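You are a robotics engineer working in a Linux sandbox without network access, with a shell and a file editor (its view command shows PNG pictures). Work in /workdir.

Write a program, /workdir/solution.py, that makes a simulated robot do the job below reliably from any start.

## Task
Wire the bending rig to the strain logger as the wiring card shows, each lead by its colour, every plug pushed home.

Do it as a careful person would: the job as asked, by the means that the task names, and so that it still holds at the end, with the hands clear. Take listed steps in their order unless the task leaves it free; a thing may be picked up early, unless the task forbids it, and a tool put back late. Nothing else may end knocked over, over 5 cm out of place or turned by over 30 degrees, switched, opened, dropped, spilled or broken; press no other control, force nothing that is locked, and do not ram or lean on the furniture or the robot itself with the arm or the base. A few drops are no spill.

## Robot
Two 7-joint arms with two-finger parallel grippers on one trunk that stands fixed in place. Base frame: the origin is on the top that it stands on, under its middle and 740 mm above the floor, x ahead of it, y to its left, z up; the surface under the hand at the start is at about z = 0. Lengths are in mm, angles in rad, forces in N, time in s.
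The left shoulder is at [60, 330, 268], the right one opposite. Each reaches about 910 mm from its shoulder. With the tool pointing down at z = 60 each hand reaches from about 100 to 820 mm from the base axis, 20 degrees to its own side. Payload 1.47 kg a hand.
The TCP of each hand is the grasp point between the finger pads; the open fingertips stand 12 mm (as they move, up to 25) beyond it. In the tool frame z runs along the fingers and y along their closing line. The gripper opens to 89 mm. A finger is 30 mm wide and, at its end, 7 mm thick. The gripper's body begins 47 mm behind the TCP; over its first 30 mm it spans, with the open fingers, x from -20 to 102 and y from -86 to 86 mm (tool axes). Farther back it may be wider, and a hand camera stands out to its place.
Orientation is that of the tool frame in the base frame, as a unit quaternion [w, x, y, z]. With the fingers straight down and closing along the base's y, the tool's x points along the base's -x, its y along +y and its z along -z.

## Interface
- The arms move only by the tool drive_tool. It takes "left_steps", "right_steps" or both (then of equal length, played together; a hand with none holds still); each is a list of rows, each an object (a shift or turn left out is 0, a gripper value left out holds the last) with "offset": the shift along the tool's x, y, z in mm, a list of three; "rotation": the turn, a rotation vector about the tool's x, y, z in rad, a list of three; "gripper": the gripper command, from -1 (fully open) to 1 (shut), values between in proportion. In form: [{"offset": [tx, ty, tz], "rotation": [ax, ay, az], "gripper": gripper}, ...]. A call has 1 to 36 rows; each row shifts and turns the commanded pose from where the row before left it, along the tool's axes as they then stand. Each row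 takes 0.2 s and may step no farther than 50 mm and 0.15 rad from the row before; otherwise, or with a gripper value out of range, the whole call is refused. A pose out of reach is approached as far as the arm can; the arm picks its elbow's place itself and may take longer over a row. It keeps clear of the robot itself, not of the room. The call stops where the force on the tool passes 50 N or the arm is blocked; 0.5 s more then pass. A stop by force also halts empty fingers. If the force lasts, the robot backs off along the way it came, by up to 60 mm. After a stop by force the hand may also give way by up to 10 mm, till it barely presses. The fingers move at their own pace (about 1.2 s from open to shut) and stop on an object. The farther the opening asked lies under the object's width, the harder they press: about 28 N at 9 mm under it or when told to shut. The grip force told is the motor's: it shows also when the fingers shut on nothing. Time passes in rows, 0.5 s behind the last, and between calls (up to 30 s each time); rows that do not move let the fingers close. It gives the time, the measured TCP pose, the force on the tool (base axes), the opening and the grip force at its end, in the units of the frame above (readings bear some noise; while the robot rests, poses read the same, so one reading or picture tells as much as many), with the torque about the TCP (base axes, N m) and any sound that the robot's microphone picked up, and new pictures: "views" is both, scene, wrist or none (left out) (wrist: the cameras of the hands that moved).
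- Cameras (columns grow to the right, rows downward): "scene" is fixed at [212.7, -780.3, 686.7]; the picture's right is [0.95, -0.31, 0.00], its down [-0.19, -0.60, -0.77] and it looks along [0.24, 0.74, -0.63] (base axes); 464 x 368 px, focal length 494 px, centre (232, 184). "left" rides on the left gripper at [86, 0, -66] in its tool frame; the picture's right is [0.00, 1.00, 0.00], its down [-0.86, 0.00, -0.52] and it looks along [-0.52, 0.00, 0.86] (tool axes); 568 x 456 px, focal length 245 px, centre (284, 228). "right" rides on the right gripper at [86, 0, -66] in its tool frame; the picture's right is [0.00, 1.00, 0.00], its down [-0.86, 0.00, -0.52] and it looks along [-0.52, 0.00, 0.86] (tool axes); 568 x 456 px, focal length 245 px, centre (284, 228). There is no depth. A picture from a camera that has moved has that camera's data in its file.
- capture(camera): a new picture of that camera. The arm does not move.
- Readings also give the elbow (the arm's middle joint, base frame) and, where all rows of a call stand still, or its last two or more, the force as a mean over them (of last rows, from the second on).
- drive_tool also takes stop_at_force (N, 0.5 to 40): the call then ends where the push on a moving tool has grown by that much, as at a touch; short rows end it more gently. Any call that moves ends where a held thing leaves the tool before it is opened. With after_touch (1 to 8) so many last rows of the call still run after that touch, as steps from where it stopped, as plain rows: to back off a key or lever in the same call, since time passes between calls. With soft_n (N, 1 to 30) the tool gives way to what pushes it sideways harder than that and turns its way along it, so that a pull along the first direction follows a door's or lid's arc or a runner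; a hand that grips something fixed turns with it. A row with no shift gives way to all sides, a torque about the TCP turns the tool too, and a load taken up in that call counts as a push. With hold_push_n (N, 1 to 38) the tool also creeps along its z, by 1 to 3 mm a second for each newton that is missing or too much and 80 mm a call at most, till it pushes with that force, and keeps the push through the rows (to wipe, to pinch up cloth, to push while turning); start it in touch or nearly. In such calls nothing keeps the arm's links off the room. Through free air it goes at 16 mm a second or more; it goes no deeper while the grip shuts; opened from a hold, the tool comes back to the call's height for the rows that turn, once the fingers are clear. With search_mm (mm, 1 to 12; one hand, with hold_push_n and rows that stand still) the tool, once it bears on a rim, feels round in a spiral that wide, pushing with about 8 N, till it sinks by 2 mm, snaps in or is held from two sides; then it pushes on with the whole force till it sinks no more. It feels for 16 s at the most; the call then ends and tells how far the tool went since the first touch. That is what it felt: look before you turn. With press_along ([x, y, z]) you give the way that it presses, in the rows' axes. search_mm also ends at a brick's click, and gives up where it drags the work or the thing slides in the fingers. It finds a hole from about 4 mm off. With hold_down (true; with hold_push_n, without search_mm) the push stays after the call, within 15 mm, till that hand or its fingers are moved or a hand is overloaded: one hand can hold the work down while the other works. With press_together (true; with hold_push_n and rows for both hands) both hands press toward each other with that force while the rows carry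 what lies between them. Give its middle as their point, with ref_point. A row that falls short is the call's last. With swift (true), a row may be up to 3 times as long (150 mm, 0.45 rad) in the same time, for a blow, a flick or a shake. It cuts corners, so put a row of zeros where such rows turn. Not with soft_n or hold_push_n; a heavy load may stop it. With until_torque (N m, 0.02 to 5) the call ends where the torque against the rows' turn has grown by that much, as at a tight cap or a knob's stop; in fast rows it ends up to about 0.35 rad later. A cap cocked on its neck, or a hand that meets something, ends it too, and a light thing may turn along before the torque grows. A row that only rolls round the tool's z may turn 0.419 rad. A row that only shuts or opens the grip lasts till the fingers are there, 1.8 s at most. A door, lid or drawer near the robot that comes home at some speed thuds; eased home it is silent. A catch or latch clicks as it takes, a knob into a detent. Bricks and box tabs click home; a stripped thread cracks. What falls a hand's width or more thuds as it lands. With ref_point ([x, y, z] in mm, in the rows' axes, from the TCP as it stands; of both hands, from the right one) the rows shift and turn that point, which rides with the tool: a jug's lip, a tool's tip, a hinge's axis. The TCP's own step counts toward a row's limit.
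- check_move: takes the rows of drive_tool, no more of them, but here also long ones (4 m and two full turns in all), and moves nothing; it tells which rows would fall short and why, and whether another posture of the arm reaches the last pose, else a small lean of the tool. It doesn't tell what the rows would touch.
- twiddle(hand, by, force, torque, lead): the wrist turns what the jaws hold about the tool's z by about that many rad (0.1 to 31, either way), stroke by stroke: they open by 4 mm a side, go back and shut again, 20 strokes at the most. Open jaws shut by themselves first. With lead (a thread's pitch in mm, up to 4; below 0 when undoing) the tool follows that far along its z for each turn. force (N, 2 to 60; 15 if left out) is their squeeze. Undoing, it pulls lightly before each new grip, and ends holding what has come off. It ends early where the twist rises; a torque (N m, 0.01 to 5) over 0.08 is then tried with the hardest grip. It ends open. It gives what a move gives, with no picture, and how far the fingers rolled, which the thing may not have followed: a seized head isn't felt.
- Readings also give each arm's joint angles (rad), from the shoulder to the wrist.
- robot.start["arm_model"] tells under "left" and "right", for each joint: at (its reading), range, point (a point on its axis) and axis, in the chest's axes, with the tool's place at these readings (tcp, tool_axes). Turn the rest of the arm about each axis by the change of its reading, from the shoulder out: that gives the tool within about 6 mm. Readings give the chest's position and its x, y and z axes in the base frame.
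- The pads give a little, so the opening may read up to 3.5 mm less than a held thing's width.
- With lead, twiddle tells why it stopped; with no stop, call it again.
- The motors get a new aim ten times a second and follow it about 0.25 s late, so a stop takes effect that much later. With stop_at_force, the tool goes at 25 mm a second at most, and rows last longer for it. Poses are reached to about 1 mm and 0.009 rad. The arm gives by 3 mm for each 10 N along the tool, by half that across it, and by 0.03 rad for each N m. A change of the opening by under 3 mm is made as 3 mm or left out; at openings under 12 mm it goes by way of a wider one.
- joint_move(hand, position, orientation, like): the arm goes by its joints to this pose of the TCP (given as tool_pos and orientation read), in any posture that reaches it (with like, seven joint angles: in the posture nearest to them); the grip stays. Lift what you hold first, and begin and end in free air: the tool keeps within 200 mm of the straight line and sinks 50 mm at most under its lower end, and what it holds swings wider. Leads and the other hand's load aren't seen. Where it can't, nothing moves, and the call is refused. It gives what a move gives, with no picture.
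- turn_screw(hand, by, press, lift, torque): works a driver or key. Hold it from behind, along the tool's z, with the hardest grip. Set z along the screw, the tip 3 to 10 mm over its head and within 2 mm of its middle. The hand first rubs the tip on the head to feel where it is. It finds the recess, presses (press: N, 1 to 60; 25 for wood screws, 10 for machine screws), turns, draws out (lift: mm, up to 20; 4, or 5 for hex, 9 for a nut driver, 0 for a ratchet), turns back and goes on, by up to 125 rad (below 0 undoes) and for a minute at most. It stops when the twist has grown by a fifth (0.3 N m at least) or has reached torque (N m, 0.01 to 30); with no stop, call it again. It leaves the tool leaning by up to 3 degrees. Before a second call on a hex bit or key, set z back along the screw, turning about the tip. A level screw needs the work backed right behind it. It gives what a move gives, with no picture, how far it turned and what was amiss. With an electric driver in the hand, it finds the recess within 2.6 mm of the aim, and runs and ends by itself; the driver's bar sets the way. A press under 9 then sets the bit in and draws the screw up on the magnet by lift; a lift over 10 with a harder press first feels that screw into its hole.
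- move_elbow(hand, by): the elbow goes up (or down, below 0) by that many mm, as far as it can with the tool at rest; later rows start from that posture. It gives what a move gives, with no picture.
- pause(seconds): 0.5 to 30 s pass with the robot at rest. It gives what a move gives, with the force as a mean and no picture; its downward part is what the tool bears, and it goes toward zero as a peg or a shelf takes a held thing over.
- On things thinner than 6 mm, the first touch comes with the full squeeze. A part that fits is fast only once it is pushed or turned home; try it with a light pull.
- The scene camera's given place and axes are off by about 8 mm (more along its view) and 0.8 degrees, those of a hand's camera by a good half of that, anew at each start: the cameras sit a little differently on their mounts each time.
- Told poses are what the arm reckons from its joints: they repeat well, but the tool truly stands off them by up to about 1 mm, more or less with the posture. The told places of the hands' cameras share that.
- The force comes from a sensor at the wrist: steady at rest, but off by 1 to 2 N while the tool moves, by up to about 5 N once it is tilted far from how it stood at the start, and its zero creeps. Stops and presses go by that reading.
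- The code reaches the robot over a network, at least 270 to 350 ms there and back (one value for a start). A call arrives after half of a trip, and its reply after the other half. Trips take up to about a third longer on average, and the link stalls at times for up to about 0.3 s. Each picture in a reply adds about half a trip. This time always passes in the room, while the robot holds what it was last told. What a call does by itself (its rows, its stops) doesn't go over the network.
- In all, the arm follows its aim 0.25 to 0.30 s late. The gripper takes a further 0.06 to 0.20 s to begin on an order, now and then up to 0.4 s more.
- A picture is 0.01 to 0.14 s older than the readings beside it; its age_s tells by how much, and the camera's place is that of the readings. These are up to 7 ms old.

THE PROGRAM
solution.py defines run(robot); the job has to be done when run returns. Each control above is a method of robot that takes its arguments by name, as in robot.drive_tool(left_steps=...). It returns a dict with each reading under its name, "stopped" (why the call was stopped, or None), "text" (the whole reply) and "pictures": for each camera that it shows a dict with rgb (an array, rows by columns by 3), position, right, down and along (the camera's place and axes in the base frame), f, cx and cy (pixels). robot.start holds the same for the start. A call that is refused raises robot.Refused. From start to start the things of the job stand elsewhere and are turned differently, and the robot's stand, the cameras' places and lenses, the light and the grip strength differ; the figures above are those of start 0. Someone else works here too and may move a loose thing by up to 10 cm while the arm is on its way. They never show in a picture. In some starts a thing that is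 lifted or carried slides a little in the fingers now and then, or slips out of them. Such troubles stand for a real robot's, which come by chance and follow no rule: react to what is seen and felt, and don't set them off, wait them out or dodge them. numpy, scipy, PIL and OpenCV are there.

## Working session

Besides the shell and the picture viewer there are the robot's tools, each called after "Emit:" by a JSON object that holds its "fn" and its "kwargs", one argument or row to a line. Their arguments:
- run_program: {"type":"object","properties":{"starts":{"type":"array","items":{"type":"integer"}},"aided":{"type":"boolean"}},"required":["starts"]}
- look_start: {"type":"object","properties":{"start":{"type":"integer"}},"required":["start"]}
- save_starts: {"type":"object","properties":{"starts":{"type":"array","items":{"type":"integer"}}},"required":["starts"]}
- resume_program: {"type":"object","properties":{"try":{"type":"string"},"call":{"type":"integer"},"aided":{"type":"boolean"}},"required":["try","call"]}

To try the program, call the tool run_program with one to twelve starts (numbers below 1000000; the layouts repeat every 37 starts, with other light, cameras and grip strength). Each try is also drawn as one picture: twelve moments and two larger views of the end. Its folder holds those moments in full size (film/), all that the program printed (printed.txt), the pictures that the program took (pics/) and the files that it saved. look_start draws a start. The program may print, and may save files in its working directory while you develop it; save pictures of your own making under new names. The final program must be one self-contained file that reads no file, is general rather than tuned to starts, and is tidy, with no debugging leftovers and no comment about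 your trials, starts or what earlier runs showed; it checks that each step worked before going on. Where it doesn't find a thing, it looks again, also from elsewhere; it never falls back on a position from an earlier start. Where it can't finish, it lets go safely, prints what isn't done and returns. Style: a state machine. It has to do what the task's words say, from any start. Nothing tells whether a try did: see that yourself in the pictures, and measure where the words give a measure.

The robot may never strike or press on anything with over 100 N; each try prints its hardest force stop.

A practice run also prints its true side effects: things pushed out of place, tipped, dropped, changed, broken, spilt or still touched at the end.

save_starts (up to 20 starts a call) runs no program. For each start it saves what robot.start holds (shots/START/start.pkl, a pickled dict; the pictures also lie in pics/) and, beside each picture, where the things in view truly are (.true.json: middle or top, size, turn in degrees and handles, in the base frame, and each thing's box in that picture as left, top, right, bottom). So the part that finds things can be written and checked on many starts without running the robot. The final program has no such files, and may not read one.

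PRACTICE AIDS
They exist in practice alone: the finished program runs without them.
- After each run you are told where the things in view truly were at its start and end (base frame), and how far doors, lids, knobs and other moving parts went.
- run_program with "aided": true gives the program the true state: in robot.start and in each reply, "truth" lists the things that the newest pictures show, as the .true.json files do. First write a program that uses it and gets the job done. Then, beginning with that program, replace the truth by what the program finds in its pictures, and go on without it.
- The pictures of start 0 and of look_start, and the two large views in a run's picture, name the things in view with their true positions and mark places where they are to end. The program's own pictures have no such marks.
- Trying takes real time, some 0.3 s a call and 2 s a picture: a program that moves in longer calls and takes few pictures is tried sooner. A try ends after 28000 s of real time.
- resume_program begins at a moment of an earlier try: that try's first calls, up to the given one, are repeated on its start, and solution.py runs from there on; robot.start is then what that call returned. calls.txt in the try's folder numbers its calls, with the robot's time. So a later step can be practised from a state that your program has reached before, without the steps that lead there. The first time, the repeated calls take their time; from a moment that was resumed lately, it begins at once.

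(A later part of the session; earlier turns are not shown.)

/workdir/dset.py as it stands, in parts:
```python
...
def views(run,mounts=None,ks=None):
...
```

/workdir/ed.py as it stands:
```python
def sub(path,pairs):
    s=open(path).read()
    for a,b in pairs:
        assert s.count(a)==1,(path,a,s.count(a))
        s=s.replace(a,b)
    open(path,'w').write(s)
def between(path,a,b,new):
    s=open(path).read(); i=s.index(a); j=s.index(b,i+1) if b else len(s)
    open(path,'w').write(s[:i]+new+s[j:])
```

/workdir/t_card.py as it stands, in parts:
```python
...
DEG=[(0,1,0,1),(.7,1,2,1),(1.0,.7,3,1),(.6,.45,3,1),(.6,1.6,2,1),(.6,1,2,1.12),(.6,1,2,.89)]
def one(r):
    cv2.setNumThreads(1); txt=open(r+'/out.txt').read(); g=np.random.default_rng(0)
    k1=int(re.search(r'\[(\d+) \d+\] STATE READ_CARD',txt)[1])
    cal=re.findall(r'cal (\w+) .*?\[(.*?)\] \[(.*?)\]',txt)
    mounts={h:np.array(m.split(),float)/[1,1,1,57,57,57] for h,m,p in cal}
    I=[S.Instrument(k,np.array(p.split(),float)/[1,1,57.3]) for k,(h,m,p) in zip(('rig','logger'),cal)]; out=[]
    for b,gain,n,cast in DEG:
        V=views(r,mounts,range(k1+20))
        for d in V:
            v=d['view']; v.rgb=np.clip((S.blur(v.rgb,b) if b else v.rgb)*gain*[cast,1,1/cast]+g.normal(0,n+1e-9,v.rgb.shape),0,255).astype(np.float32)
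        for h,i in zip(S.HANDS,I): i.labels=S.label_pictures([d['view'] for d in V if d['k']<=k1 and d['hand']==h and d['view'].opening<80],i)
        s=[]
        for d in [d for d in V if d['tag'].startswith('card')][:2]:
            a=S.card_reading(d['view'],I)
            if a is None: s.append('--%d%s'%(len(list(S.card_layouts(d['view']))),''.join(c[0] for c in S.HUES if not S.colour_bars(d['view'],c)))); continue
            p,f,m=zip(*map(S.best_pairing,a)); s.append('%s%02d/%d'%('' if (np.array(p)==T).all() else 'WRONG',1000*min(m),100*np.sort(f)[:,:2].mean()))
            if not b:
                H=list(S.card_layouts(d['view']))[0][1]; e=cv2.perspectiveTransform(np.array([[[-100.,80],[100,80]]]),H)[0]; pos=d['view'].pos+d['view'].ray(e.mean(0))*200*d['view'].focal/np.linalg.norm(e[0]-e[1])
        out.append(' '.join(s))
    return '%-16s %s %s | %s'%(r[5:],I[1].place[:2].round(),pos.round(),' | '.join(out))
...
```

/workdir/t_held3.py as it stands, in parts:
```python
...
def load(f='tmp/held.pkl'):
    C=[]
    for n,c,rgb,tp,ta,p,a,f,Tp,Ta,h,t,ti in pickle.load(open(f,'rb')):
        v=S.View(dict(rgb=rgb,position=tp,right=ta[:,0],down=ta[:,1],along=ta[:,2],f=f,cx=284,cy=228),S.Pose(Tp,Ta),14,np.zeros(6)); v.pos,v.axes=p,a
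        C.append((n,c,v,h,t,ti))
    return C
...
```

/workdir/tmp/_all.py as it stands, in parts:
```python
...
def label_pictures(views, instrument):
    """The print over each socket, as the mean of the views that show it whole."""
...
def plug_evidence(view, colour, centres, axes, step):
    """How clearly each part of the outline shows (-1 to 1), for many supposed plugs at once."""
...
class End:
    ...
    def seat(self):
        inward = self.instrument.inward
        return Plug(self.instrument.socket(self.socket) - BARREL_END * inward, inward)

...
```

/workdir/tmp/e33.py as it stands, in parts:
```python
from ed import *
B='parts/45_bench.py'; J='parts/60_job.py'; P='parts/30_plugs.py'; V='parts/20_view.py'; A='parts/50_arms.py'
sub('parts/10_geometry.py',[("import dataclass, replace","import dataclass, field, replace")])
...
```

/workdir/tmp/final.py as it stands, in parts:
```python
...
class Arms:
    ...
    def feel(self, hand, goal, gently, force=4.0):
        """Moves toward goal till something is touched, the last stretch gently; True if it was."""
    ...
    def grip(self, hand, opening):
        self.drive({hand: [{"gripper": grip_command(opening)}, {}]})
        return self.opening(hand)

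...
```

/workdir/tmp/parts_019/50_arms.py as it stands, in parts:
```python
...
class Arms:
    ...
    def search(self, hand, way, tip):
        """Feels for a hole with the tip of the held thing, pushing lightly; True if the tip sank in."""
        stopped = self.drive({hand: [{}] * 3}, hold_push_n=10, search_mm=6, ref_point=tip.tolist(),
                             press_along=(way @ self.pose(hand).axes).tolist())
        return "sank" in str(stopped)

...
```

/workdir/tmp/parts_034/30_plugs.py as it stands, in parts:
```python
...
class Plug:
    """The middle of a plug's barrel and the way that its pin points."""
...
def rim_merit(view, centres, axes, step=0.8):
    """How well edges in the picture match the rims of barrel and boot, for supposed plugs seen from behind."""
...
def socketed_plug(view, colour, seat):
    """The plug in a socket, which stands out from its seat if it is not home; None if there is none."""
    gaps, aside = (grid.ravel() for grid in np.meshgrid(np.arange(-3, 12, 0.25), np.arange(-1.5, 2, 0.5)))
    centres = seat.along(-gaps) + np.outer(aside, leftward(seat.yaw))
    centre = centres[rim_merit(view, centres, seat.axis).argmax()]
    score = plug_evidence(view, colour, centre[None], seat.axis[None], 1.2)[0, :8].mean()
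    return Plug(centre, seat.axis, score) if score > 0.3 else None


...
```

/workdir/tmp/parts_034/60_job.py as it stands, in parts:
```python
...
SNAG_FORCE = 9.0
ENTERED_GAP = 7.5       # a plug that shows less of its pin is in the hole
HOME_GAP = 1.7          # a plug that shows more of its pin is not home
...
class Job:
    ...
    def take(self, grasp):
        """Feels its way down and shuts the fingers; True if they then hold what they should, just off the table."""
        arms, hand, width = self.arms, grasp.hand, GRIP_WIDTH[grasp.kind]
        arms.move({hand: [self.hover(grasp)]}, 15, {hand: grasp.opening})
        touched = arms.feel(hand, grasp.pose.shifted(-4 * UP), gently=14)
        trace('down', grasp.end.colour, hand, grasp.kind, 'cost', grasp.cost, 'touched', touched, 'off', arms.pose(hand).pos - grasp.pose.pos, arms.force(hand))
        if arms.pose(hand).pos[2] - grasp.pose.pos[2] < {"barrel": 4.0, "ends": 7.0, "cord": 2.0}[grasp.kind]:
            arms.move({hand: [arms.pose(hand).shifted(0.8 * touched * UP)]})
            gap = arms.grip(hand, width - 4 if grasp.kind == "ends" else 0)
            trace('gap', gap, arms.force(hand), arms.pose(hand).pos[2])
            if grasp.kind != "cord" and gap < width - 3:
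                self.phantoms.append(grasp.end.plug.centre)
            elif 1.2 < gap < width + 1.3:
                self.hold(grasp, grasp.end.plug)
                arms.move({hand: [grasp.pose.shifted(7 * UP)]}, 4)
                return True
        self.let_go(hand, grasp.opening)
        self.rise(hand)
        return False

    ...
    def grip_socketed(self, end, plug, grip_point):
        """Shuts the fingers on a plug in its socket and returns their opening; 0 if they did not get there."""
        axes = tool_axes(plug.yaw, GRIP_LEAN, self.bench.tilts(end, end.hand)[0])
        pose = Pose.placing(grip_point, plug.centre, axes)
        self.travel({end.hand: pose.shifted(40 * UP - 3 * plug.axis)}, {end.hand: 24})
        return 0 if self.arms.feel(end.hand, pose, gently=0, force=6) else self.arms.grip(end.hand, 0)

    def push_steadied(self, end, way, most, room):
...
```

```bash
cd /workdir && python3 - <<'E'
from ed import *
sub('t_sock.py',[("    for d in views(r,None,set(ks)):","""    k1=int(re.search(r'\\[(\\d+) \\d+\\] STATE READ_CARD',txt)[1]); V=views(r,None,range(k1+1))
    for h,i in I.items(): i.labels=S.label_pictures([d['view'] for d in V if d['hand']==h and d['view'].opening<80],i)
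    for d in views(r,None,set(ks)):""")])
E
time python3 t_sock.py 033 034
```

```text
empty 39
   rim [0.28 0.29 0.29 0.32 0.37 0.37 0.38]
   ev [-0.01 -0.    0.    0.08  0.12  0.14  0.15]
   abs [0.2  0.2  0.21 0.25 0.28 0.3  0.31]
white 70
   rim [0.4  0.41 0.42 0.5  0.62 0.64 0.66]
   ev [0.05 0.05 0.28 0.71 0.83 0.84 0.84]
   abs [0.48 0.51 0.55 0.71 0.83 0.84 0.84]
other 312
   rim [0.38 0.39 0.43 0.55 0.65 0.69 0.72]
   ev [0.57 0.59 0.64 0.77 0.82 0.83 0.83]
   abs [0.6  0.62 0.65 0.77 0.82 0.83 0.83]
('034_start3706', 1090, 'left', 'white', True) [0.42 6.5  0.05 0.55] [ 0.62  0.39 -0.28 -0.39  0.68 -0.68  0.73 -0.67 -0.71]
('034_start3706', 1092, 'left', 'white', True) [0.42 6.25 0.05 0.55] [ 0.65  0.41 -0.08 -0.47  0.55 -0.73  0.81 -0.72 -0.72]
('034_start3706', 1094, 'left', 'white', True) [0.44 6.25 0.09 0.48] [ 0.5   0.26 -0.23  0.4   0.54 -0.74  0.58 -0.59 -0.72]
('034_start3706', 1204, 'right', 'white', True) [ 0.46 -0.    0.24  0.62] [ 0.38  0.76 -0.55  0.82  0.79 -0.34  0.69 -0.66  0.07]
('034_start3706', 1233, 'right', 'white', True) [0.48 0.25 0.33 0.62] [ 0.49  0.89 -0.46  0.88  0.74 -0.13  0.8  -0.61 -0.02]
('034_start3706', 1206, 'right', 'white', True) [0.49 0.25 0.39 0.52] [ 0.44  0.76 -0.28  0.82  0.79 -0.23  0.82 -0.01  0.63]
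('034_start3706', 1208, 'right', 'white', True) [ 0.47 -0.    0.41  0.55] [ 0.58  0.82 -0.16  0.85  0.77 -0.25  0.82 -0.17  0.6 ]
('034_start3704', 628, 'right', 'white', True) [ 0.44 -1.    0.51  0.58] [-0.28  0.81  0.25  0.8   0.33  0.51  0.81  0.83  0.76]
('033_start60', 614, 'right', 'white', True) [0.47 0.25 0.54 0.55] [ 0.5   0.89  0.05  0.87  0.47 -0.03  0.82  0.75  0.83]
('034_start3706', 1228, 'left', 'white', True) [0.47 0.   0.56 0.56] [0.81 0.25 0.75 0.61 0.29 0.13 0.8  0.84 0.82]
('033_start58', 654, 'left', 'green', True) [ 0.52 -0.5   0.57  0.63] [ 0.57  0.61  0.66  0.68 -0.24  0.7   0.74  0.8   0.8 ]
('034_start3704', 626, 'right', 'blue', True) [ 0.46 -0.5   0.57  0.6 ] [ 0.71  0.61  0.71  0.34 -0.11  0.67  0.81  0.83  0.85]
('033_start55', 561, 'right', 'white', True) [ 0.44 -0.25  0.58  0.59] [ 0.7   0.73  0.64  0.82  0.48 -0.06  0.79  0.53  0.41]
('033_start53', 619, 'left', 'green', True) [0.56 0.   0.59 0.64] [ 0.64  0.65  0.72  0.68 -0.2   0.7   0.72  0.79  0.77]
real	0m22.620s
user	0m37.982s
sys	0m1.887s
```

```bash
cd /workdir && ls runs | cut -c1-3 | sort | uniq -c | tail -14; python3 - <<'E'
from ed import *
sub('t_sock.py',[("            out.append((r[5:]","""            if not occ:
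                for c2 in S.HUES:
                    e2=S.plug_evidence(v,c2,ce[None],seat.axis[None],1.2)[0]
                    if np.abs(e2[:8]).mean()>np.abs(ev[:8]).mean(): ev=e2; c=c2+'!'
            out.append((r[5:]"""),("    for e in sorted([e for e in R if e[4]],key=lambda e:e[7])[:14]","    for e in sorted([e for e in R if e[4]],key=lambda e:e[8])[:14]+sorted([e for e in R if not e[4]],key=lambda e:-e[8])[:8]"),("def one(r):","def one(r):\n    try: return one_(r)\n    except Exception as e: print(r,repr(e)); return []\ndef one_(r):")])
E
time python3 t_sock.py 026 027 028 029 030 032 033 034
```

```text
      1 021
      1 022
      1 023
      1 024
      1 025
     10 026
     10 027
      1 028
     12 029
      4 030
      1 031
     10 032
     12 033
     12 034
runs/026_start0 IndexError('list index out of range')
runs/026_start1 IndexError('list index out of range')
runs/026_start12 IndexError('list index out of range')
runs/026_start13 IndexError('list index out of range')
runs/026_start15 IndexError('list index out of range')
runs/026_start16 IndexError('list index out of range')
runs/026_start23 IndexError('list index out of range')
runs/026_start3 IndexError('list index out of range')
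runs/026_start5 IndexError('list index out of range')
runs/029_start555006 IndexError('list index out of range')
runs/029_start59 IndexError('list index out of range')
runs/029_start63 IndexError('list index out of range')
runs/029_start740009 IndexError('list index out of range')
runs/029_start74025 IndexError('list index out of range')
runs/029_start925011 IndexError('list index out of range')
runs/026_start8 IndexError('list index out of range')
runs/027_start13 IndexError('list index out of range')
runs/027_start17 IndexError('list index out of range')
runs/027_start18 IndexError('list index out of range')
runs/027_start19 IndexError('list index out of range')
runs/027_start20 IndexError('list index out of range')
runs/027_start21 IndexError('list index out of range')
runs/027_start22 IndexError('list index out of range')
runs/027_start23 IndexError('list index out of range')
runs/027_start24 IndexError('list index out of range')
runs/027_start5 IndexError('list index out of range')
runs/029_start370002 IndexError('list index out of range')
runs/029_start37023 IndexError('list index out of range')
runs/029_start41 IndexError('list index out of range')
runs/029_start44 IndexError('list index out of range')
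runs/029_start47 IndexError('list index out of range')
runs/029_start50 IndexError('list index out of range')
empty 42
   rim [0.28 0.29 0.29 0.32 0.37 0.37 0.38]
   ev [-0.01 -0.    0.    0.09  0.13  0.16  0.16]
   abs [0.2  0.2  0.21 0.25 0.28 0.3  0.31]
white 79
   rim [0.4  0.41 0.42 0.5  0.62 0.66 0.66]
   ev [0.05 0.05 0.32 0.71 0.82 0.84 0.84]
   abs [0.45 0.47 0.55 0.71 0.82 0.84 0.84]
other 360
   rim [0.38 0.39 0.43 0.55 0.65 0.69 0.72]
   ev [0.57 0.6  0.65 0.77 0.82 0.83 0.84]
   abs [0.6  0.62 0.65 0.77 0.82 0.83 0.84]
('032_start555006', 690, 'right', 'white', True) [0.54 0.25 0.41 0.45] [ 0.72  0.79  0.27  0.08  0.62 -0.18  0.4   0.57  0.79]
('034_start3706', 1094, 'left', 'white', True) [0.44 6.25 0.09 0.48] [ 0.5   0.26 -0.23  0.4   0.54 -0.74  0.58 -0.59 -0.72]
('034_start3706', 1206, 'right', 'white', True) [0.49 0.25 0.39 0.52] [ 0.44  0.76 -0.28  0.82  0.79 -0.23  0.82 -0.01  0.63]
('033_start60', 614, 'right', 'white', True) [0.47 0.25 0.54 0.55] [ 0.5   0.89  0.05  0.87  0.47 -0.03  0.82  0.75  0.83]
('034_start3706', 1208, 'right', 'white', True) [ 0.47 -0.    0.41  0.55] [ 0.58  0.82 -0.16  0.85  0.77 -0.25  0.82 -0.17  0.6 ]
('034_start3706', 1092, 'left', 'white', True) [0.42 6.25 0.05 0.55] [ 0.65  0.41 -0.08 -0.47  0.55 -0.73  0.81 -0.72 -0.72]
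('034_start3706', 1090, 'left', 'white', True) [0.42 6.5  0.05 0.55] [ 0.62  0.39 -0.28 -0.39  0.68 -0.68  0.73 -0.67 -0.71]
('034_start3706', 1228, 'left', 'white', True) [0.47 0.   0.56 0.56] [0.81 0.25 0.75 0.61 0.29 0.13 0.8  0.84 0.82]
('034_start3704', 628, 'right', 'white', True) [ 0.44 -1.    0.51  0.58] [-0.28  0.81  0.25  0.8   0.33  0.51  0.81  0.83  0.76]
('033_start55', 561, 'right', 'white', True) [ 0.44 -0.25  0.58  0.59] [ 0.7   0.73  0.64  0.82  0.48 -0.06  0.79  0.53  0.41]
('034_start3704', 626, 'right', 'blue', True) [ 0.46 -0.5   0.57  0.6 ] [ 0.71  0.61  0.71  0.34 -0.11  0.67  0.81  0.83  0.85]
('034_start3722', 639, 'left', 'green', True) [0.63 0.   0.6  0.6 ] [0.57 0.63 0.67 0.7  0.08 0.63 0.74 0.8  0.82]
('033_start53', 626, 'right', 'white', True) [0.54 0.   0.6  0.61] [ 0.72  0.84  0.5   0.87  0.55 -0.04  0.75  0.64  0.71]
('034_start54', 516, 'left', 'green', True) [ 0.59 -0.    0.61  0.62] [ 0.62  0.65  0.72  0.7  -0.02  0.7   0.73  0.8   0.77]
('034_start3703', 485, 'right', 'red', False) [ 0.32 -1.    0.    0.31] [ 0.21  0.27 -0.27 -0.17  0.75 -0.28 -0.18 -0.33 -0.29]
('032_start44', 306, 'left', 'red', False) [ 0.3  -0.75  0.16  0.29] [ 0.35  0.29  0.04  0.12  0.7  -0.25  0.32 -0.27  0.07]
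('034_start3722', 138, 'right', 'green', False) [ 0.31 -0.25  0.12  0.28] [ 0.25  0.29 -0.03 -0.04  0.77 -0.25  0.29 -0.33 -0.12]
('034_start3715', 138, 'right', 'orange', False) [ 0.38 -0.5  -0.    0.28] [ 0.19  0.18 -0.09 -0.03  0.75 -0.53 -0.12 -0.36  0.04]
('034_start3709', 163, 'right', 'orange', False) [ 0.34 -0.5   0.01  0.28] [ 0.25  0.1   0.02 -0.11  0.78 -0.45 -0.17 -0.37  0.02]
('034_start3722', 259, 'right', 'orange', False) [ 0.37 -0.25  0.09  0.28] [ 0.3   0.21 -0.05 -0.03  0.79 -0.39  0.17 -0.28  0.03]
('033_start60', 369, 'left', 'red', False) [ 0.33 -0.5   0.02  0.27] [ 0.31  0.13 -0.05 -0.26  0.6  -0.39  0.15 -0.3  -0.  ]
('034_start3712', 324, 'right', 'orange', False) [ 0.35 -0.5   0.1   0.27] [ 0.34  0.25  0.11 -0.04  0.81 -0.19 -0.18 -0.27  0.01]
real	0m26.527s
user	0m42.758s
sys	0m1.338s
```

```bash
cd /workdir && python3 - <<'E'
from ed import *
sub('parts/30_plugs.py',[("""    centre = centres[rim_merit(view, centres, seat.axis).argmax()]
    score = plug_evidence(view, colour, centre[None], seat.axis[None], 1.2)[0, :8].mean()
    return Plug(centre, seat.axis, score) if score > 0.3 else None""",
"""    rims = rim_merit(view, centres, seat.axis)
    centre = centres[rims.argmax()]
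    parts = plug_evidence(view, colour, centre[None], seat.axis[None], 1.2)[0, :8]
    score = (rims.max() + np.abs(parts).mean()) / 2     # a white plug in the shade is darker than the table
    return Plug(centre, seat.axis, score) if score > 0.39 else None""")])
sub('parts/60_job.py',[("""        return 0 if self.arms.feel(end.hand, pose, gently=0, force=6) else self.arms.grip(end.hand, 0)
""","""        if self.arms.feel(end.hand, pose, gently=0, force=6):
            return 0
        opening = self.arms.grip(end.hand, 0)
        end.socketed = opening > EMPTY_GRIP
        return opening
"""),("elif 1.2 < gap < width + 1.3","elif EMPTY_GRIP < gap < width + 1.3"),
("ENTERED_GAP = 7.5 ","EMPTY_GRIP = 1.2        # fingers that shut farther hold nothing\nENTERED_GAP = 7.5 ")])
E
python3 - <<'E'
import pickle,numpy as np
R=pickle.load(open('/workdir/tmp/sock.pkl','rb'))
for occ in (0,1): print(occ,np.percentile([(e[5]+e[8])/2 for e in R if e[4]==occ],[0,1,50,99,100]).round(2))
E
grep -h " cal " runs/034_start3703/out.txt runs/034_start3702/out.txt | sed 's/  */ /g'; python3 sh2.py 034_start3703 | cut -c1-170; cat final.py; python3 final.py tmp/fin.py
```

```text
0 [0.24 0.24 0.28 0.33 0.33]
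1 [0.46 0.51 0.65 0.74 0.77]
[26 33] cal left 7 30 0.11 [ 0.4 -1.7 6. -0.3 0.2 -0.3] [432.5 268.2 1.8]
[49 60] cal right 7 31 0.07 [-0.7 0.3 6.1 -0.2 0. 0.4] [404.8 -53. -11.7]
[26 33] cal left 7 29 0.12 [-1.7 3. -0.7 -0.4 -0.6 0.4] [469.7 154.4 14.2]
[48 62] cal right 7 30 0.09 [-2.5 2.1 -0.4 0.1 -0.3 -0.2] [ 458.7 -165.7 6.5]
73 Y sh yellow r via ends r 1.72 [-68, 30] [(351,364,90),(350,-163,-90)] -> [(349,378,91),(282,-133,-96)]
95 Y sh green l via ends l 1.01 [-75, 130] [(374,256,90),(368,-270,-90)]  !! 96 CAUGHT [333.8 323.3 50. ] [ 0. 0. -0.2] -> [(344,303,91),(364,-221,-95)]
116 Y sh green l via cord l 3.64 [-95, 164] [(344,303,91),(364,-221,-95)] -> [(363,393,19),(340,-44,-76)]
140 Y sh yellow l via cord l 2.45 [-121, 88] [(399,417,73),(292,-98,-95)] -> [(346,439,9),(302,-2,-82)]
170 Y sh yellow l via ends r 1.16 [-40, -124] [(346,439,9),(302,-2,-82)] -> [(299,392,58),(262,-124,-91)]
193 Y sh green r via ends l 2.37 [-17, -29] [(318,449,64),(338,-47,-61)] -> [(305,433,68),(320,-76,-68)]
215 Y sh green r via ends l 2.02 [-59, -181] [(305,433,68),(320,-76,-68)] -> [(260,266,86),(260,-259,-80)]
234 PICK yellow r 0.74 [(300,390,61),(263,-123,-93)]
240 PICK yellow l 0.0 [(300,390,61),(263,-123,-93)]
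285 PICK white l 0.1 [(279,317,108),(284,-204,-100)]
291 PICK white r 0.0 [(279,317,108),(284,-204,-100)]
352 G sh green l via ends l 1.62 [22, 38] [(253,266,87),(253,-260,-82)] -> [(276,305,86),(251,-220,-87)]
377 G sh orange l via ends l 1.39 [52, 90] [(213,291,85),(176,-234,-92)] -> [(264,382,84),(184,-139,-97)]
399 G sh green l via ends l 1.35 [24, 0] [(276,305,85),(250,-220,-88)] -> [(300,306,78),(250,-215,-87)]
421 G sh green r via ends r 1.0 [24, -5] [(300,306,78),(250,-215,-87)] -> [(297,300,75),(273,-219,-86)]
438 PICK green l 0.0 [(297,300,75),(273,-219,-86)]
444 PICK green r 0.0 [(297,300,75),(273,-219,-86)]
 !! 481 INSERTED green right False [-8.9 3.6 -1.4]
 !! 503 PRESSED green right True 26.75
521 B sh blue l via ends l 1.36 [7, 64] [(229,358,95),(227,-168,-95)] -> [(238,423,93),(230,-104,-90)]
538 PICK blue r 0.0 [(238,423,93),(230,-104,-90)]
544 PICK blue l 0.0 [(238,423,93),(230,-104,-90)]
 !! 589 INSERTED blue left False [-3.4 -1.3 -2.5]
 !! 602 PRESSED blue left True 16.01
618 PICK orange r 0.0 [(266,379,78),(185,-141,-95)]
624 PICK orange l 0.0 [(266,379,78),(185,-141,-95)]
686 R sh red l via ends l 1.36 [40, 18] [(178,445,91),(178,-76,-75)] -> [(219,464,89),(175,-60,-88)]
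703 PICK red l 0.0 [(219,464,89),(175,-60,-88)]
709 PICK red r 0.0 [(219,464,89),(175,-60,-88)]
 !! 733 INSERTED red left False [-5.6 -0.3 -1.5]
 !! 753 INSERTED red right False [-4.5 5.2 -4.1]
 !! 767 PRESSED red left True 16.42
 !! 788 PRESSED red right True 21.04
# parts -> final program without the development lines.  final.py [target]
import glob,re,sys
src=''.join(open(f).read() for f in sorted(glob.glob('parts/[0-9]*.py')))
src=''.join(l for l in src.splitlines(True) if not re.match(r'\s*trace\(',l))
assert not re.search(r'\btrace\(|dev_',src)
open(sys.argv[1] if len(sys.argv)>1 else 'solution.py','w').write(src)
print(len(src.splitlines()),'lines; long:',[(n+1,len(l)) for n,l in enumerate(src.splitlines()) if len(l)>120])
2089 lines; long: [(1068, 126), (1110, 128), (1138, 121), (1276, 122), (1493, 121), (1620, 121), (1794, 126), (2085, 126)]
```

```bash
cd /workdir && cat parts/10_geometry.py parts/20_view.py
```

```text
import itertools
from collections import Counter
from contextlib import suppress
from dataclasses import dataclass, field, replace
from enum import Enum, auto
from functools import cached_property, lru_cache

import cv2
import numpy as np
from scipy.optimize import least_squares
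from scipy.spatial.transform import Rotation

# Lengths are in mm, forces in N and angles in rad; deg() marks the exceptions.
deg = np.radians
UP = np.array([0.0, 0.0, 1.0])
FLAT = np.array([1.0, 1.0, 0.0])
HANDS = ("left", "right")
SIDE = {"left": 1.0, "right": -1.0}
OTHER = {"left": "right", "right": "left"}

SHOULDER = (60.0, 330.0)
FOOT_RADIUS = 72.0      # of the column under each shoulder
FINGERTIP = 25.2        # from the TCP to the tips of the nearly shut fingers
FULL_OPENING = 89.0

SOCKETS = 6             # in one level row on the front of each instrument
SOCKET_PITCH = 44.0
SOCKET_HEIGHT = 40.0
LABEL_HEIGHT = 57.0
RING_RADIUS = 7.0
HOLE_RADIUS = 2.5

PLUG_RADIUS = 7.0       # a plug, measured from the middle of its barrel
BARREL_END = 15.2
PIN_TIP = 28.3
BOOT_END = 25.5
CORD_RADIUS = 2.0
CORD_LENGTH = 470.0
LEAD_LENGTH = 530.0     # from the middle of one plug to that of the other

LOGGER_HEIGHT = 111.0
# Solid blocks of the instruments: (depth from, depth to, half width, height).
BLOCKS = {
    "rig": ((0, 115, 146, 69), (30, 90, 140, 118), (29, 115, 18, 183)),
    "logger": ((0, 122, 151, LOGGER_HEIGHT),),
}


# ---------------------------------------------------------------- geometry

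def heading(yaw):
    return np.stack([np.cos(yaw), np.sin(yaw), np.zeros_like(yaw)], axis=-1)


def leftward(yaw):
    return heading(yaw + np.pi / 2)


def wrap(angle):
    return (angle + np.pi) % (2 * np.pi) - np.pi


def turn(vector):
    return Rotation.from_rotvec(vector).as_matrix()


def unit(vectors):
    return vectors / np.maximum(np.linalg.norm(vectors, axis=-1, keepdims=True), 1e-9)


def tool_axes(yaw, lean=0.0, tilt=0.0):
    """Fingers down and hand camera looking toward yaw; lean swings the fingertips that way, tilt to the right."""
    z = np.sin(lean) * heading(yaw) - np.cos(lean) * UP
    y = leftward(yaw)
    return turn(-tilt * heading(yaw)) @ np.column_stack([np.cross(y, z), y, z])


@dataclass
class Pose:
    """A pose of the tool in the base frame."""
    pos: np.ndarray
    axes: np.ndarray

    @staticmethod
    def placing(tool_point, target, axes):
        return Pose(np.asarray(target, float) - axes @ tool_point, axes)

    def to_base(self, points):
        return np.asarray(points) @ self.axes.T + self.pos

    def to_tool(self, points):
        return (np.asarray(points) - self.pos) @ self.axes

    def shifted(self, by):
        return Pose(self.pos + by, self.axes)

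    def at_height(self, z):
        return Pose(np.array([self.pos[0], self.pos[1], z]), self.axes)

    @property
    def yaw(self):
        return np.arctan2(-self.axes[0, 1], self.axes[1, 1])

    def steps_to(self, goal, stride, swing=0.14, fewest=1):
        """Evenly spaced poses on the straight way to goal, which is the last of them."""
        rotation = Rotation.from_matrix(self.axes.T @ goal.axes).as_rotvec()
        shift = goal.pos - self.pos
        count = int(np.ceil(max(np.linalg.norm(shift) / stride, np.linalg.norm(rotation) / swing, fewest)))
        return [Pose(self.pos + shift * k / count, self.axes @ turn(rotation * k / count))
                for k in range(1, count + 1)]


@dataclass(eq=False)
class Instrument:
    """The rig or the logger: the middle of its front and the way that plugs go in."""
    kind: str
    place: np.ndarray           # x, y, yaw
    labels: np.ndarray = None   # pictures of the print over the sockets

    @property
    def yaw(self):
        return self.place[2]

    @property
    def inward(self):
        return heading(self.yaw)

    def point(self, depth, left, height):
        depth, left, height = (np.asarray(v, float)[..., None] for v in (depth, left, height))
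        return np.r_[self.place[:2], 0] + depth * self.inward + left * leftward(self.yaw) + height * UP

    @staticmethod
    def socket_offset(index):
        return ((SOCKETS - 1) / 2 - np.asarray(index)) * SOCKET_PITCH

    def socket(self, index):
        """Sockets count from the left, as one faces the front."""
        return self.point(0, self.socket_offset(index), SOCKET_HEIGHT)

    def local(self, points):
        return (points - np.r_[self.place[:2], 0]) @ np.column_stack([self.inward, leftward(self.yaw), UP])

    def corners(self):
        return [np.array([self.point(*c) for c in itertools.product((near, far), (-half, half), (0, top))])
                for near, far, half, top in BLOCKS[self.kind]]

    def distance(self, points):
        q = self.local(points)
        return np.min([block_distance(q, (near, -half, -50), (far, half, top))
                       for near, far, half, top in BLOCKS[self.kind]], axis=0)


def block_distance(points, low, high):
    """Signed distance from an axis-aligned block."""
    beyond = np.maximum(np.asarray(low) - points, points - np.asarray(high))
    return np.linalg.norm(np.maximum(beyond, 0), axis=-1) + np.minimum(beyond.max(axis=-1), 0)


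def gripper_blocks(opening):
    """The hand as (low, high) blocks in the tool frame: fingers, linkage, body, camera."""
    half = opening / 2
    drawn_back = 13.0 * (max(opening - 25, 0) / (FULL_OPENING - 25)) ** 2
    width = 55 + 0.35 * opening
    blocks = []
    for reach, thickness, start, end in ((15.2, 7, 17, FINGERTIP), (16, 14.3, -15, 17),
                                         (16, 20, -23, -15), (16, 29, -36, -23)):
        for inner in (half, -half - thickness):
            blocks.append(((-reach, inner, start - drawn_back), (reach, inner + thickness, end - drawn_back)))
    return blocks + [((-17, -width, -47), (17, width, -35)), ((-25, -width, -77), (25, width, -47)),
                     ((-42, -width, -260), (42, width, -77)), ((42, -22, -115), (104, 22, -50))]


@lru_cache(maxsize=None)
def gripper_surface(opening):
    """Points all over the hand's blocks, in the tool frame."""
    faces = []
    for low, high in gripper_blocks(opening):
        ticks = [np.linspace(a, b, int((b - a) / 9) + 2) for a, b in zip(low, high)]
        points = np.stack(np.meshgrid(*ticks), axis=-1).reshape(-1, 3)
        faces.append(points[((points == low) | (points == high)).any(axis=1)])
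    return np.concatenate(faces)


# ---------------------------------------------------------------- pictures

class View:
    """A picture of a hand camera. mount is that camera's error: shift and turn in its own axes."""

    def __init__(self, picture, tool, opening, mount):
        self.rgb = np.asarray(picture["rgb"], np.float32)
        self.told_pos = np.asarray(picture["position"], float)
        self.told_axes = np.column_stack([picture[k] for k in ("right", "down", "along")])
        self.focal = picture["f"]
        self.centre = np.array([picture["cx"], picture["cy"]]) - 0.5
        self.tool, self.opening = tool, opening
        self.set_mount(mount)

    @cached_property
    def colours(self):
        return colour_maps(self.rgb)

    @cached_property
    def other_leads(self):
        """For each colour, 1 where the picture shows a lead of any other colour."""
        masks = {colour: self.colours[colour] > 0.17 for colour in HUES}
        masks["white"] = cv2.morphologyEx(self.colours["white"], cv2.MORPH_TOPHAT, disc(5)) > 0.11
        return {colour: np.any([masks[other] for other in COLOURS if other != colour], axis=0).astype(np.float32)
                for colour in COLOURS}

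    @cached_property
    def glare(self):
        """1 where the table is so bright that nothing white would show on it."""
        return cv2.morphologyEx((self.rgb.min(axis=2) > 240).astype(np.float32), cv2.MORPH_OPEN, disc(12))

    @cached_property
    def shade(self):
        return np.sqrt(self.rgb.mean(axis=2) + 4)

    @cached_property
    def logs(self):
        return blur(np.log(self.rgb + 15), 0.6)

    def set_mount(self, mount):
        self.pos = self.told_pos + self.told_axes @ mount[:3]
        self.axes = self.told_axes @ turn(mount[3:])

    def project(self, points):
        q = (points - self.pos) @ self.axes
        return q[..., :2] / np.maximum(q[..., 2:], 1.0) * self.focal + self.centre

    def grain(self, point):
        """The size of a pixel at that point."""
        return max((point - self.pos) @ self.axes[:, 2], 1.0) / self.focal

    def within(self, pixels):
        return ((pixels >= 0) & (pixels <= np.array(self.rgb.shape[1::-1]) - 1)).all(axis=-1)

    def ray(self, pixels):
        flat = (np.asarray(pixels, float) - self.centre) / self.focal
        return np.concatenate([flat, np.ones_like(flat[..., :1])], axis=-1) @ self.axes.T

    def sample(self, image, points):
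        return read_pixels(image, self.project(points))

    def cover(self, solids, margin):
        """Mask of the pixels that convex solids, given by their corners, take up."""
        mask = np.zeros(self.rgb.shape[:2], np.uint8)
        for corners in solids:
            depth = (corners - self.pos) @ self.axes[:, 2] - 8.0
            ahead, behind = np.flatnonzero(depth > 0), np.flatnonzero(depth <= 0)
            if len(ahead):
                cuts = [corners[i] + (corners[j] - corners[i]) * depth[i] / (depth[i] - depth[j])
                        for i in ahead for j in behind]
                outline = self.project(np.array([*corners[ahead], *cuts]))
                cv2.fillConvexPoly(mask, cv2.convexHull(np.round(outline).astype(np.int32)), 1)
        return cv2.dilate(mask, disc(margin)) > 0

    @cached_property
    def unhidden(self):
        """1 where the hand itself does not fill the picture."""
        solids = [self.tool.to_base(list(itertools.product(*zip(low, high))))
                  for low, high in gripper_blocks(self.opening)[:-2]]
        return (~self.cover(solids, 1)).astype(np.float32)


def disc(radius):
    return cv2.getStructuringElement(cv2.MORPH_ELLIPSE, (2 * radius + 1, 2 * radius + 1))


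def blur(image, sigma):
    return cv2.GaussianBlur(image, (0, 0), sigma)


def read_pixels(image, pixels):
    """Bilinear samples, 0 outside the picture."""
    shape = pixels.shape[:-1]
    grid = np.clip(pixels, -9, 9999).astype(np.float32).reshape(shape[0] if shape else 1, -1, 2)
    return cv2.remap(image, grid, None, cv2.INTER_LINEAR).reshape(shape + image.shape[2:])


def peaks(score, radius, floor, most):
    """Rows and columns of the highest local maxima, the best first."""
    rows, cols = np.nonzero((score >= cv2.dilate(score, disc(radius))) & (score > floor))
    order = np.argsort(-score[rows, cols])[:most]
    return rows[order], cols[order]


def summit(before, top, after):
    """Offset of a parabola's top from the middle one of three samples."""
    return 0.5 * (before - after) / min(before - 2 * top + after, -1e-9)


# ---------------------------------------------------------------- sockets

PATCH_GRAIN = 0.25


def ring_candidates(view):
    """Places at socket height that look like a bright ring on a dark upright front."""
    x, y = np.meshgrid(np.arange(280.0, 720.0), view.pos[1] + np.arange(-420.0, 420.0), indexing="ij")
    grid = np.dstack([x, y, np.full_like(x, SOCKET_HEIGHT)])

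    def circle(radius):
        return np.array([view.sample(view.shade, grid + radius * np.array([0, np.cos(a), np.sin(a)]))
                         for a in np.arange(10) * np.pi / 5])

    ring, around, hole = circle(4.6), circle(9.6), view.sample(view.shade, grid)
    rise = ring.mean(axis=0) - around.mean(axis=0)
    score = rise / (np.abs(rise) + ring.std(axis=0) + around.std(axis=0) + 0.6)
    score *= np.clip(0.75 + (ring.mean(axis=0) - hole) / (np.abs(rise) + 0.3), 0.3, 1)
    score *= (view.sample(view.unhidden, grid) > 0.99) & (around.min(axis=0) > 1.9)
    rows, cols = peaks(score.astype(np.float32), 5, 0.25, 70)
    return grid[rows, cols, :2], score[rows, cols]


def socket_rows(view):
    """Rows of evenly pitched rings, as (score of each ring, place), the best first."""
    spots, scores = ring_candidates(view)
    found = []
    for a, b in itertools.permutations(range(len(spots)), 2):
        span = spots[b] - spots[a]
        count = round(np.hypot(*span) / SOCKET_PITCH)
        if not 0 < count < SOCKETS or -span[1] < 1.2 * abs(span[0]):
            continue
        step = span / count
        if abs(np.hypot(*step) / SOCKET_PITCH - 1) > 0.07:
            continue
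        for first in range(SOCKETS - count):
            row = spots[a] + np.outer(np.arange(SOCKETS) - first, step)
            miss = np.linalg.norm(row[:, None] - spots, axis=2)
            found.append(((scores * np.exp(-(miss / 4) ** 2)).max(axis=1),
                          np.r_[row.mean(axis=0), np.arctan2(step[0], -step[1])]))
    return sorted(found, key=lambda row: -row[0].sum())


def front_greenness(view, place):
    """The rig's front is green, the logger's black."""
    front = Instrument("", place).point(0, *np.meshgrid(np.arange(-125, 126, 5), np.arange(8, 30, 4)))
    red, green, blue = np.median(view.sample(view.rgb, front), axis=(0, 1)) + 2
    return green / (0.65 * red + 0.35 * blue)


def front_patch(instrument, index, height, shape):
    """A grid of points on the front, as a picture of that shape, centred over or on a socket."""
    down, right = (np.indices(shape) - (np.array(shape)[:, None, None] - 1) / 2) * PATCH_GRAIN
    return instrument.point(0, instrument.socket_offset(index) - right, height - down)


def strokes(patch):
    """The print on a glossy front, without the broad reflections."""
    return blur(patch, 2) - blur(patch, 8)


def locate_mark(view, instrument, index, height, model, reach):
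    """The pixel of a ring or label, sought within reach of where it should be; None if unseen."""
    margin = int(reach / PATCH_GRAIN)
    patch = view.sample(view.shade, front_patch(instrument, index, height, np.add(model.shape, 2 * margin)))
    match = cv2.matchTemplate(strokes(patch), strokes(model), cv2.TM_CCOEFF_NORMED)
    row, col = np.unravel_index(match.argmax(), match.shape)
    if match.max() < 0.7 or not (0 < row < 2 * margin and 0 < col < 2 * margin):
        return None
    right = (col + summit(*match[row, col - 1:col + 2]) - margin) * PATCH_GRAIN
    down = (row + summit(*match[row - 1:row + 2, col]) - margin) * PATCH_GRAIN
    tall, wide = 0.37 * PATCH_GRAIN * np.array(model.shape)
    points = instrument.point(0, instrument.socket_offset(index) - right + np.array([0, -wide, wide, 0, 0]),
                              height - down + np.array([0, 0, 0, -tall, tall]))
    return view.project(points[0]) if view.sample(view.unhidden, points).min() > 0.99 else None


def sightings(view, instrument, height, models, reach):
    seen = [(index, locate_mark(view, instrument, index, height, model, reach)) for index, model in models.items()]
    return [(view, index, height, pixel) for index, pixel in seen if pixel is not None]


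def ring_sightings(view, instrument, indices, reach):
    radius = np.hypot(*np.indices((77, 77)) - 38) * PATCH_GRAIN
    ring = ((radius > HOLE_RADIUS) & (radius < RING_RADIUS)).astype(np.float32)
    models = {index: blur(ring, 0.8 * view.grain(instrument.socket(index)) / PATCH_GRAIN) for index in indices}
    return sightings(view, instrument, SOCKET_HEIGHT, models, reach)


def label_sightings(view, instrument, reach):
    return sightings(view, instrument, LABEL_HEIGHT, dict(enumerate(instrument.labels)), reach)


def label_pictures(views, instrument):
    """The print over each socket, as the mean of the views that show it whole."""
    sums = np.zeros((SOCKETS, 69, 173), np.float32)
    for view, index in itertools.product(views, range(SOCKETS)):
        points = front_patch(instrument, index, LABEL_HEIGHT, sums.shape[1:])
        if view.sample(view.unhidden, points).min() > 0.99:
            frame = view.project(points[[0, 0, -1, -1], [0, -1, -1, 0]]).astype(np.float32)
            sums[index] += view.sample(view.shade, points) * (cv2.contourArea(frame) / 1000) ** 2
    return sums


def sighting_misses(seen, place):
    trial = Instrument("", place)
    return np.concatenate([view.project(trial.point(0, trial.socket_offset(index), height)) - pixel
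                           for view, index, height, pixel in seen])


def calibrate(seen, instrument, mount):
    """Camera mount and instrument place that explain all sightings, and the typical miss in pixels."""
    spread = np.r_[[5.0] * 3, [deg(0.5)] * 3]
    views = {sighting[0] for sighting in seen}

    def misses(v):
        for view in views:
            view.set_mount(v[:6] * spread)
        return sighting_misses(seen, v[6:])

    fit = least_squares(lambda v: np.r_[misses(v) / 0.5, v[:6]], np.r_[mount / spread, instrument.place],
                        loss="soft_l1", x_scale=np.r_[np.ones(8), 0.01])
    return fit.x[:6] * spread, fit.x[6:], np.abs(misses(fit.x)).mean()


def track(view, instrument, free):
    """Corrects an instrument's place from its labels and free rings; False if they are not there."""
    seen = label_sightings(view, instrument, 10) + ring_sightings(view, instrument, free, 10)
    if len(seen) < 2:
        return False
    spread = np.array([5.0, 5.0, deg(1.5)])
    fit = least_squares(lambda v: np.r_[sighting_misses(seen, instrument.place + v * spread) / 0.5, v],
                        np.zeros(3), loss="soft_l1")
    place = instrument.place + fit.x * spread
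    if np.median(np.abs(sighting_misses(seen, place))) > 1.0:
        return False
    instrument.place = place
    return True


def relocate(view, instrument, free):
    """Finds an instrument that has been moved, by its row of labels; False if they are not there."""
    row = np.hstack([cv2.resize((label - label.mean()) / (label.std() + 1e-6), (int(SOCKET_PITCH), 17),
                                interpolation=cv2.INTER_AREA) for label in instrument.labels])
    left, height = np.meshgrid(np.arange(271.5, -272, -1), LABEL_HEIGHT + np.arange(8, -9, -1))

    def along_front(place, depth):
        trial = Instrument("", place)
        points = trial.point(depth, left, height)
        strip = view.sample(view.shade, points)
        strip = (blur(strip, 1) - blur(strip, 6)) * (view.sample(view.unhidden, points) > 0.99)
        match = cv2.matchTemplate(np.tanh(strip), row, cv2.TM_CCORR)[0]
        middle = trial.point(depth, left[0, match.argmax()] - (row.shape[1] - 1) / 2, 0)
        return match.max(), *middle[:2], trial.yaw

    rough = max(along_front(instrument.place + [0, 0, yaw], depth)
                for yaw in deg(np.arange(-30, 31, 2)) for depth in np.arange(-120, 121, 3))
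    moved = Instrument(instrument.kind, np.array(rough[1:]), instrument.labels)
    if not (track(view, moved, free) and track(view, moved, free)):
        return False
    moved.place = np.array(along_front(moved.place, 0)[1:])     # the rough fit may be one socket off
    if len(label_sightings(view, moved, 4)) < 2 or not track(view, moved, free):
        return False
    instrument.place = moved.place
    return True
```

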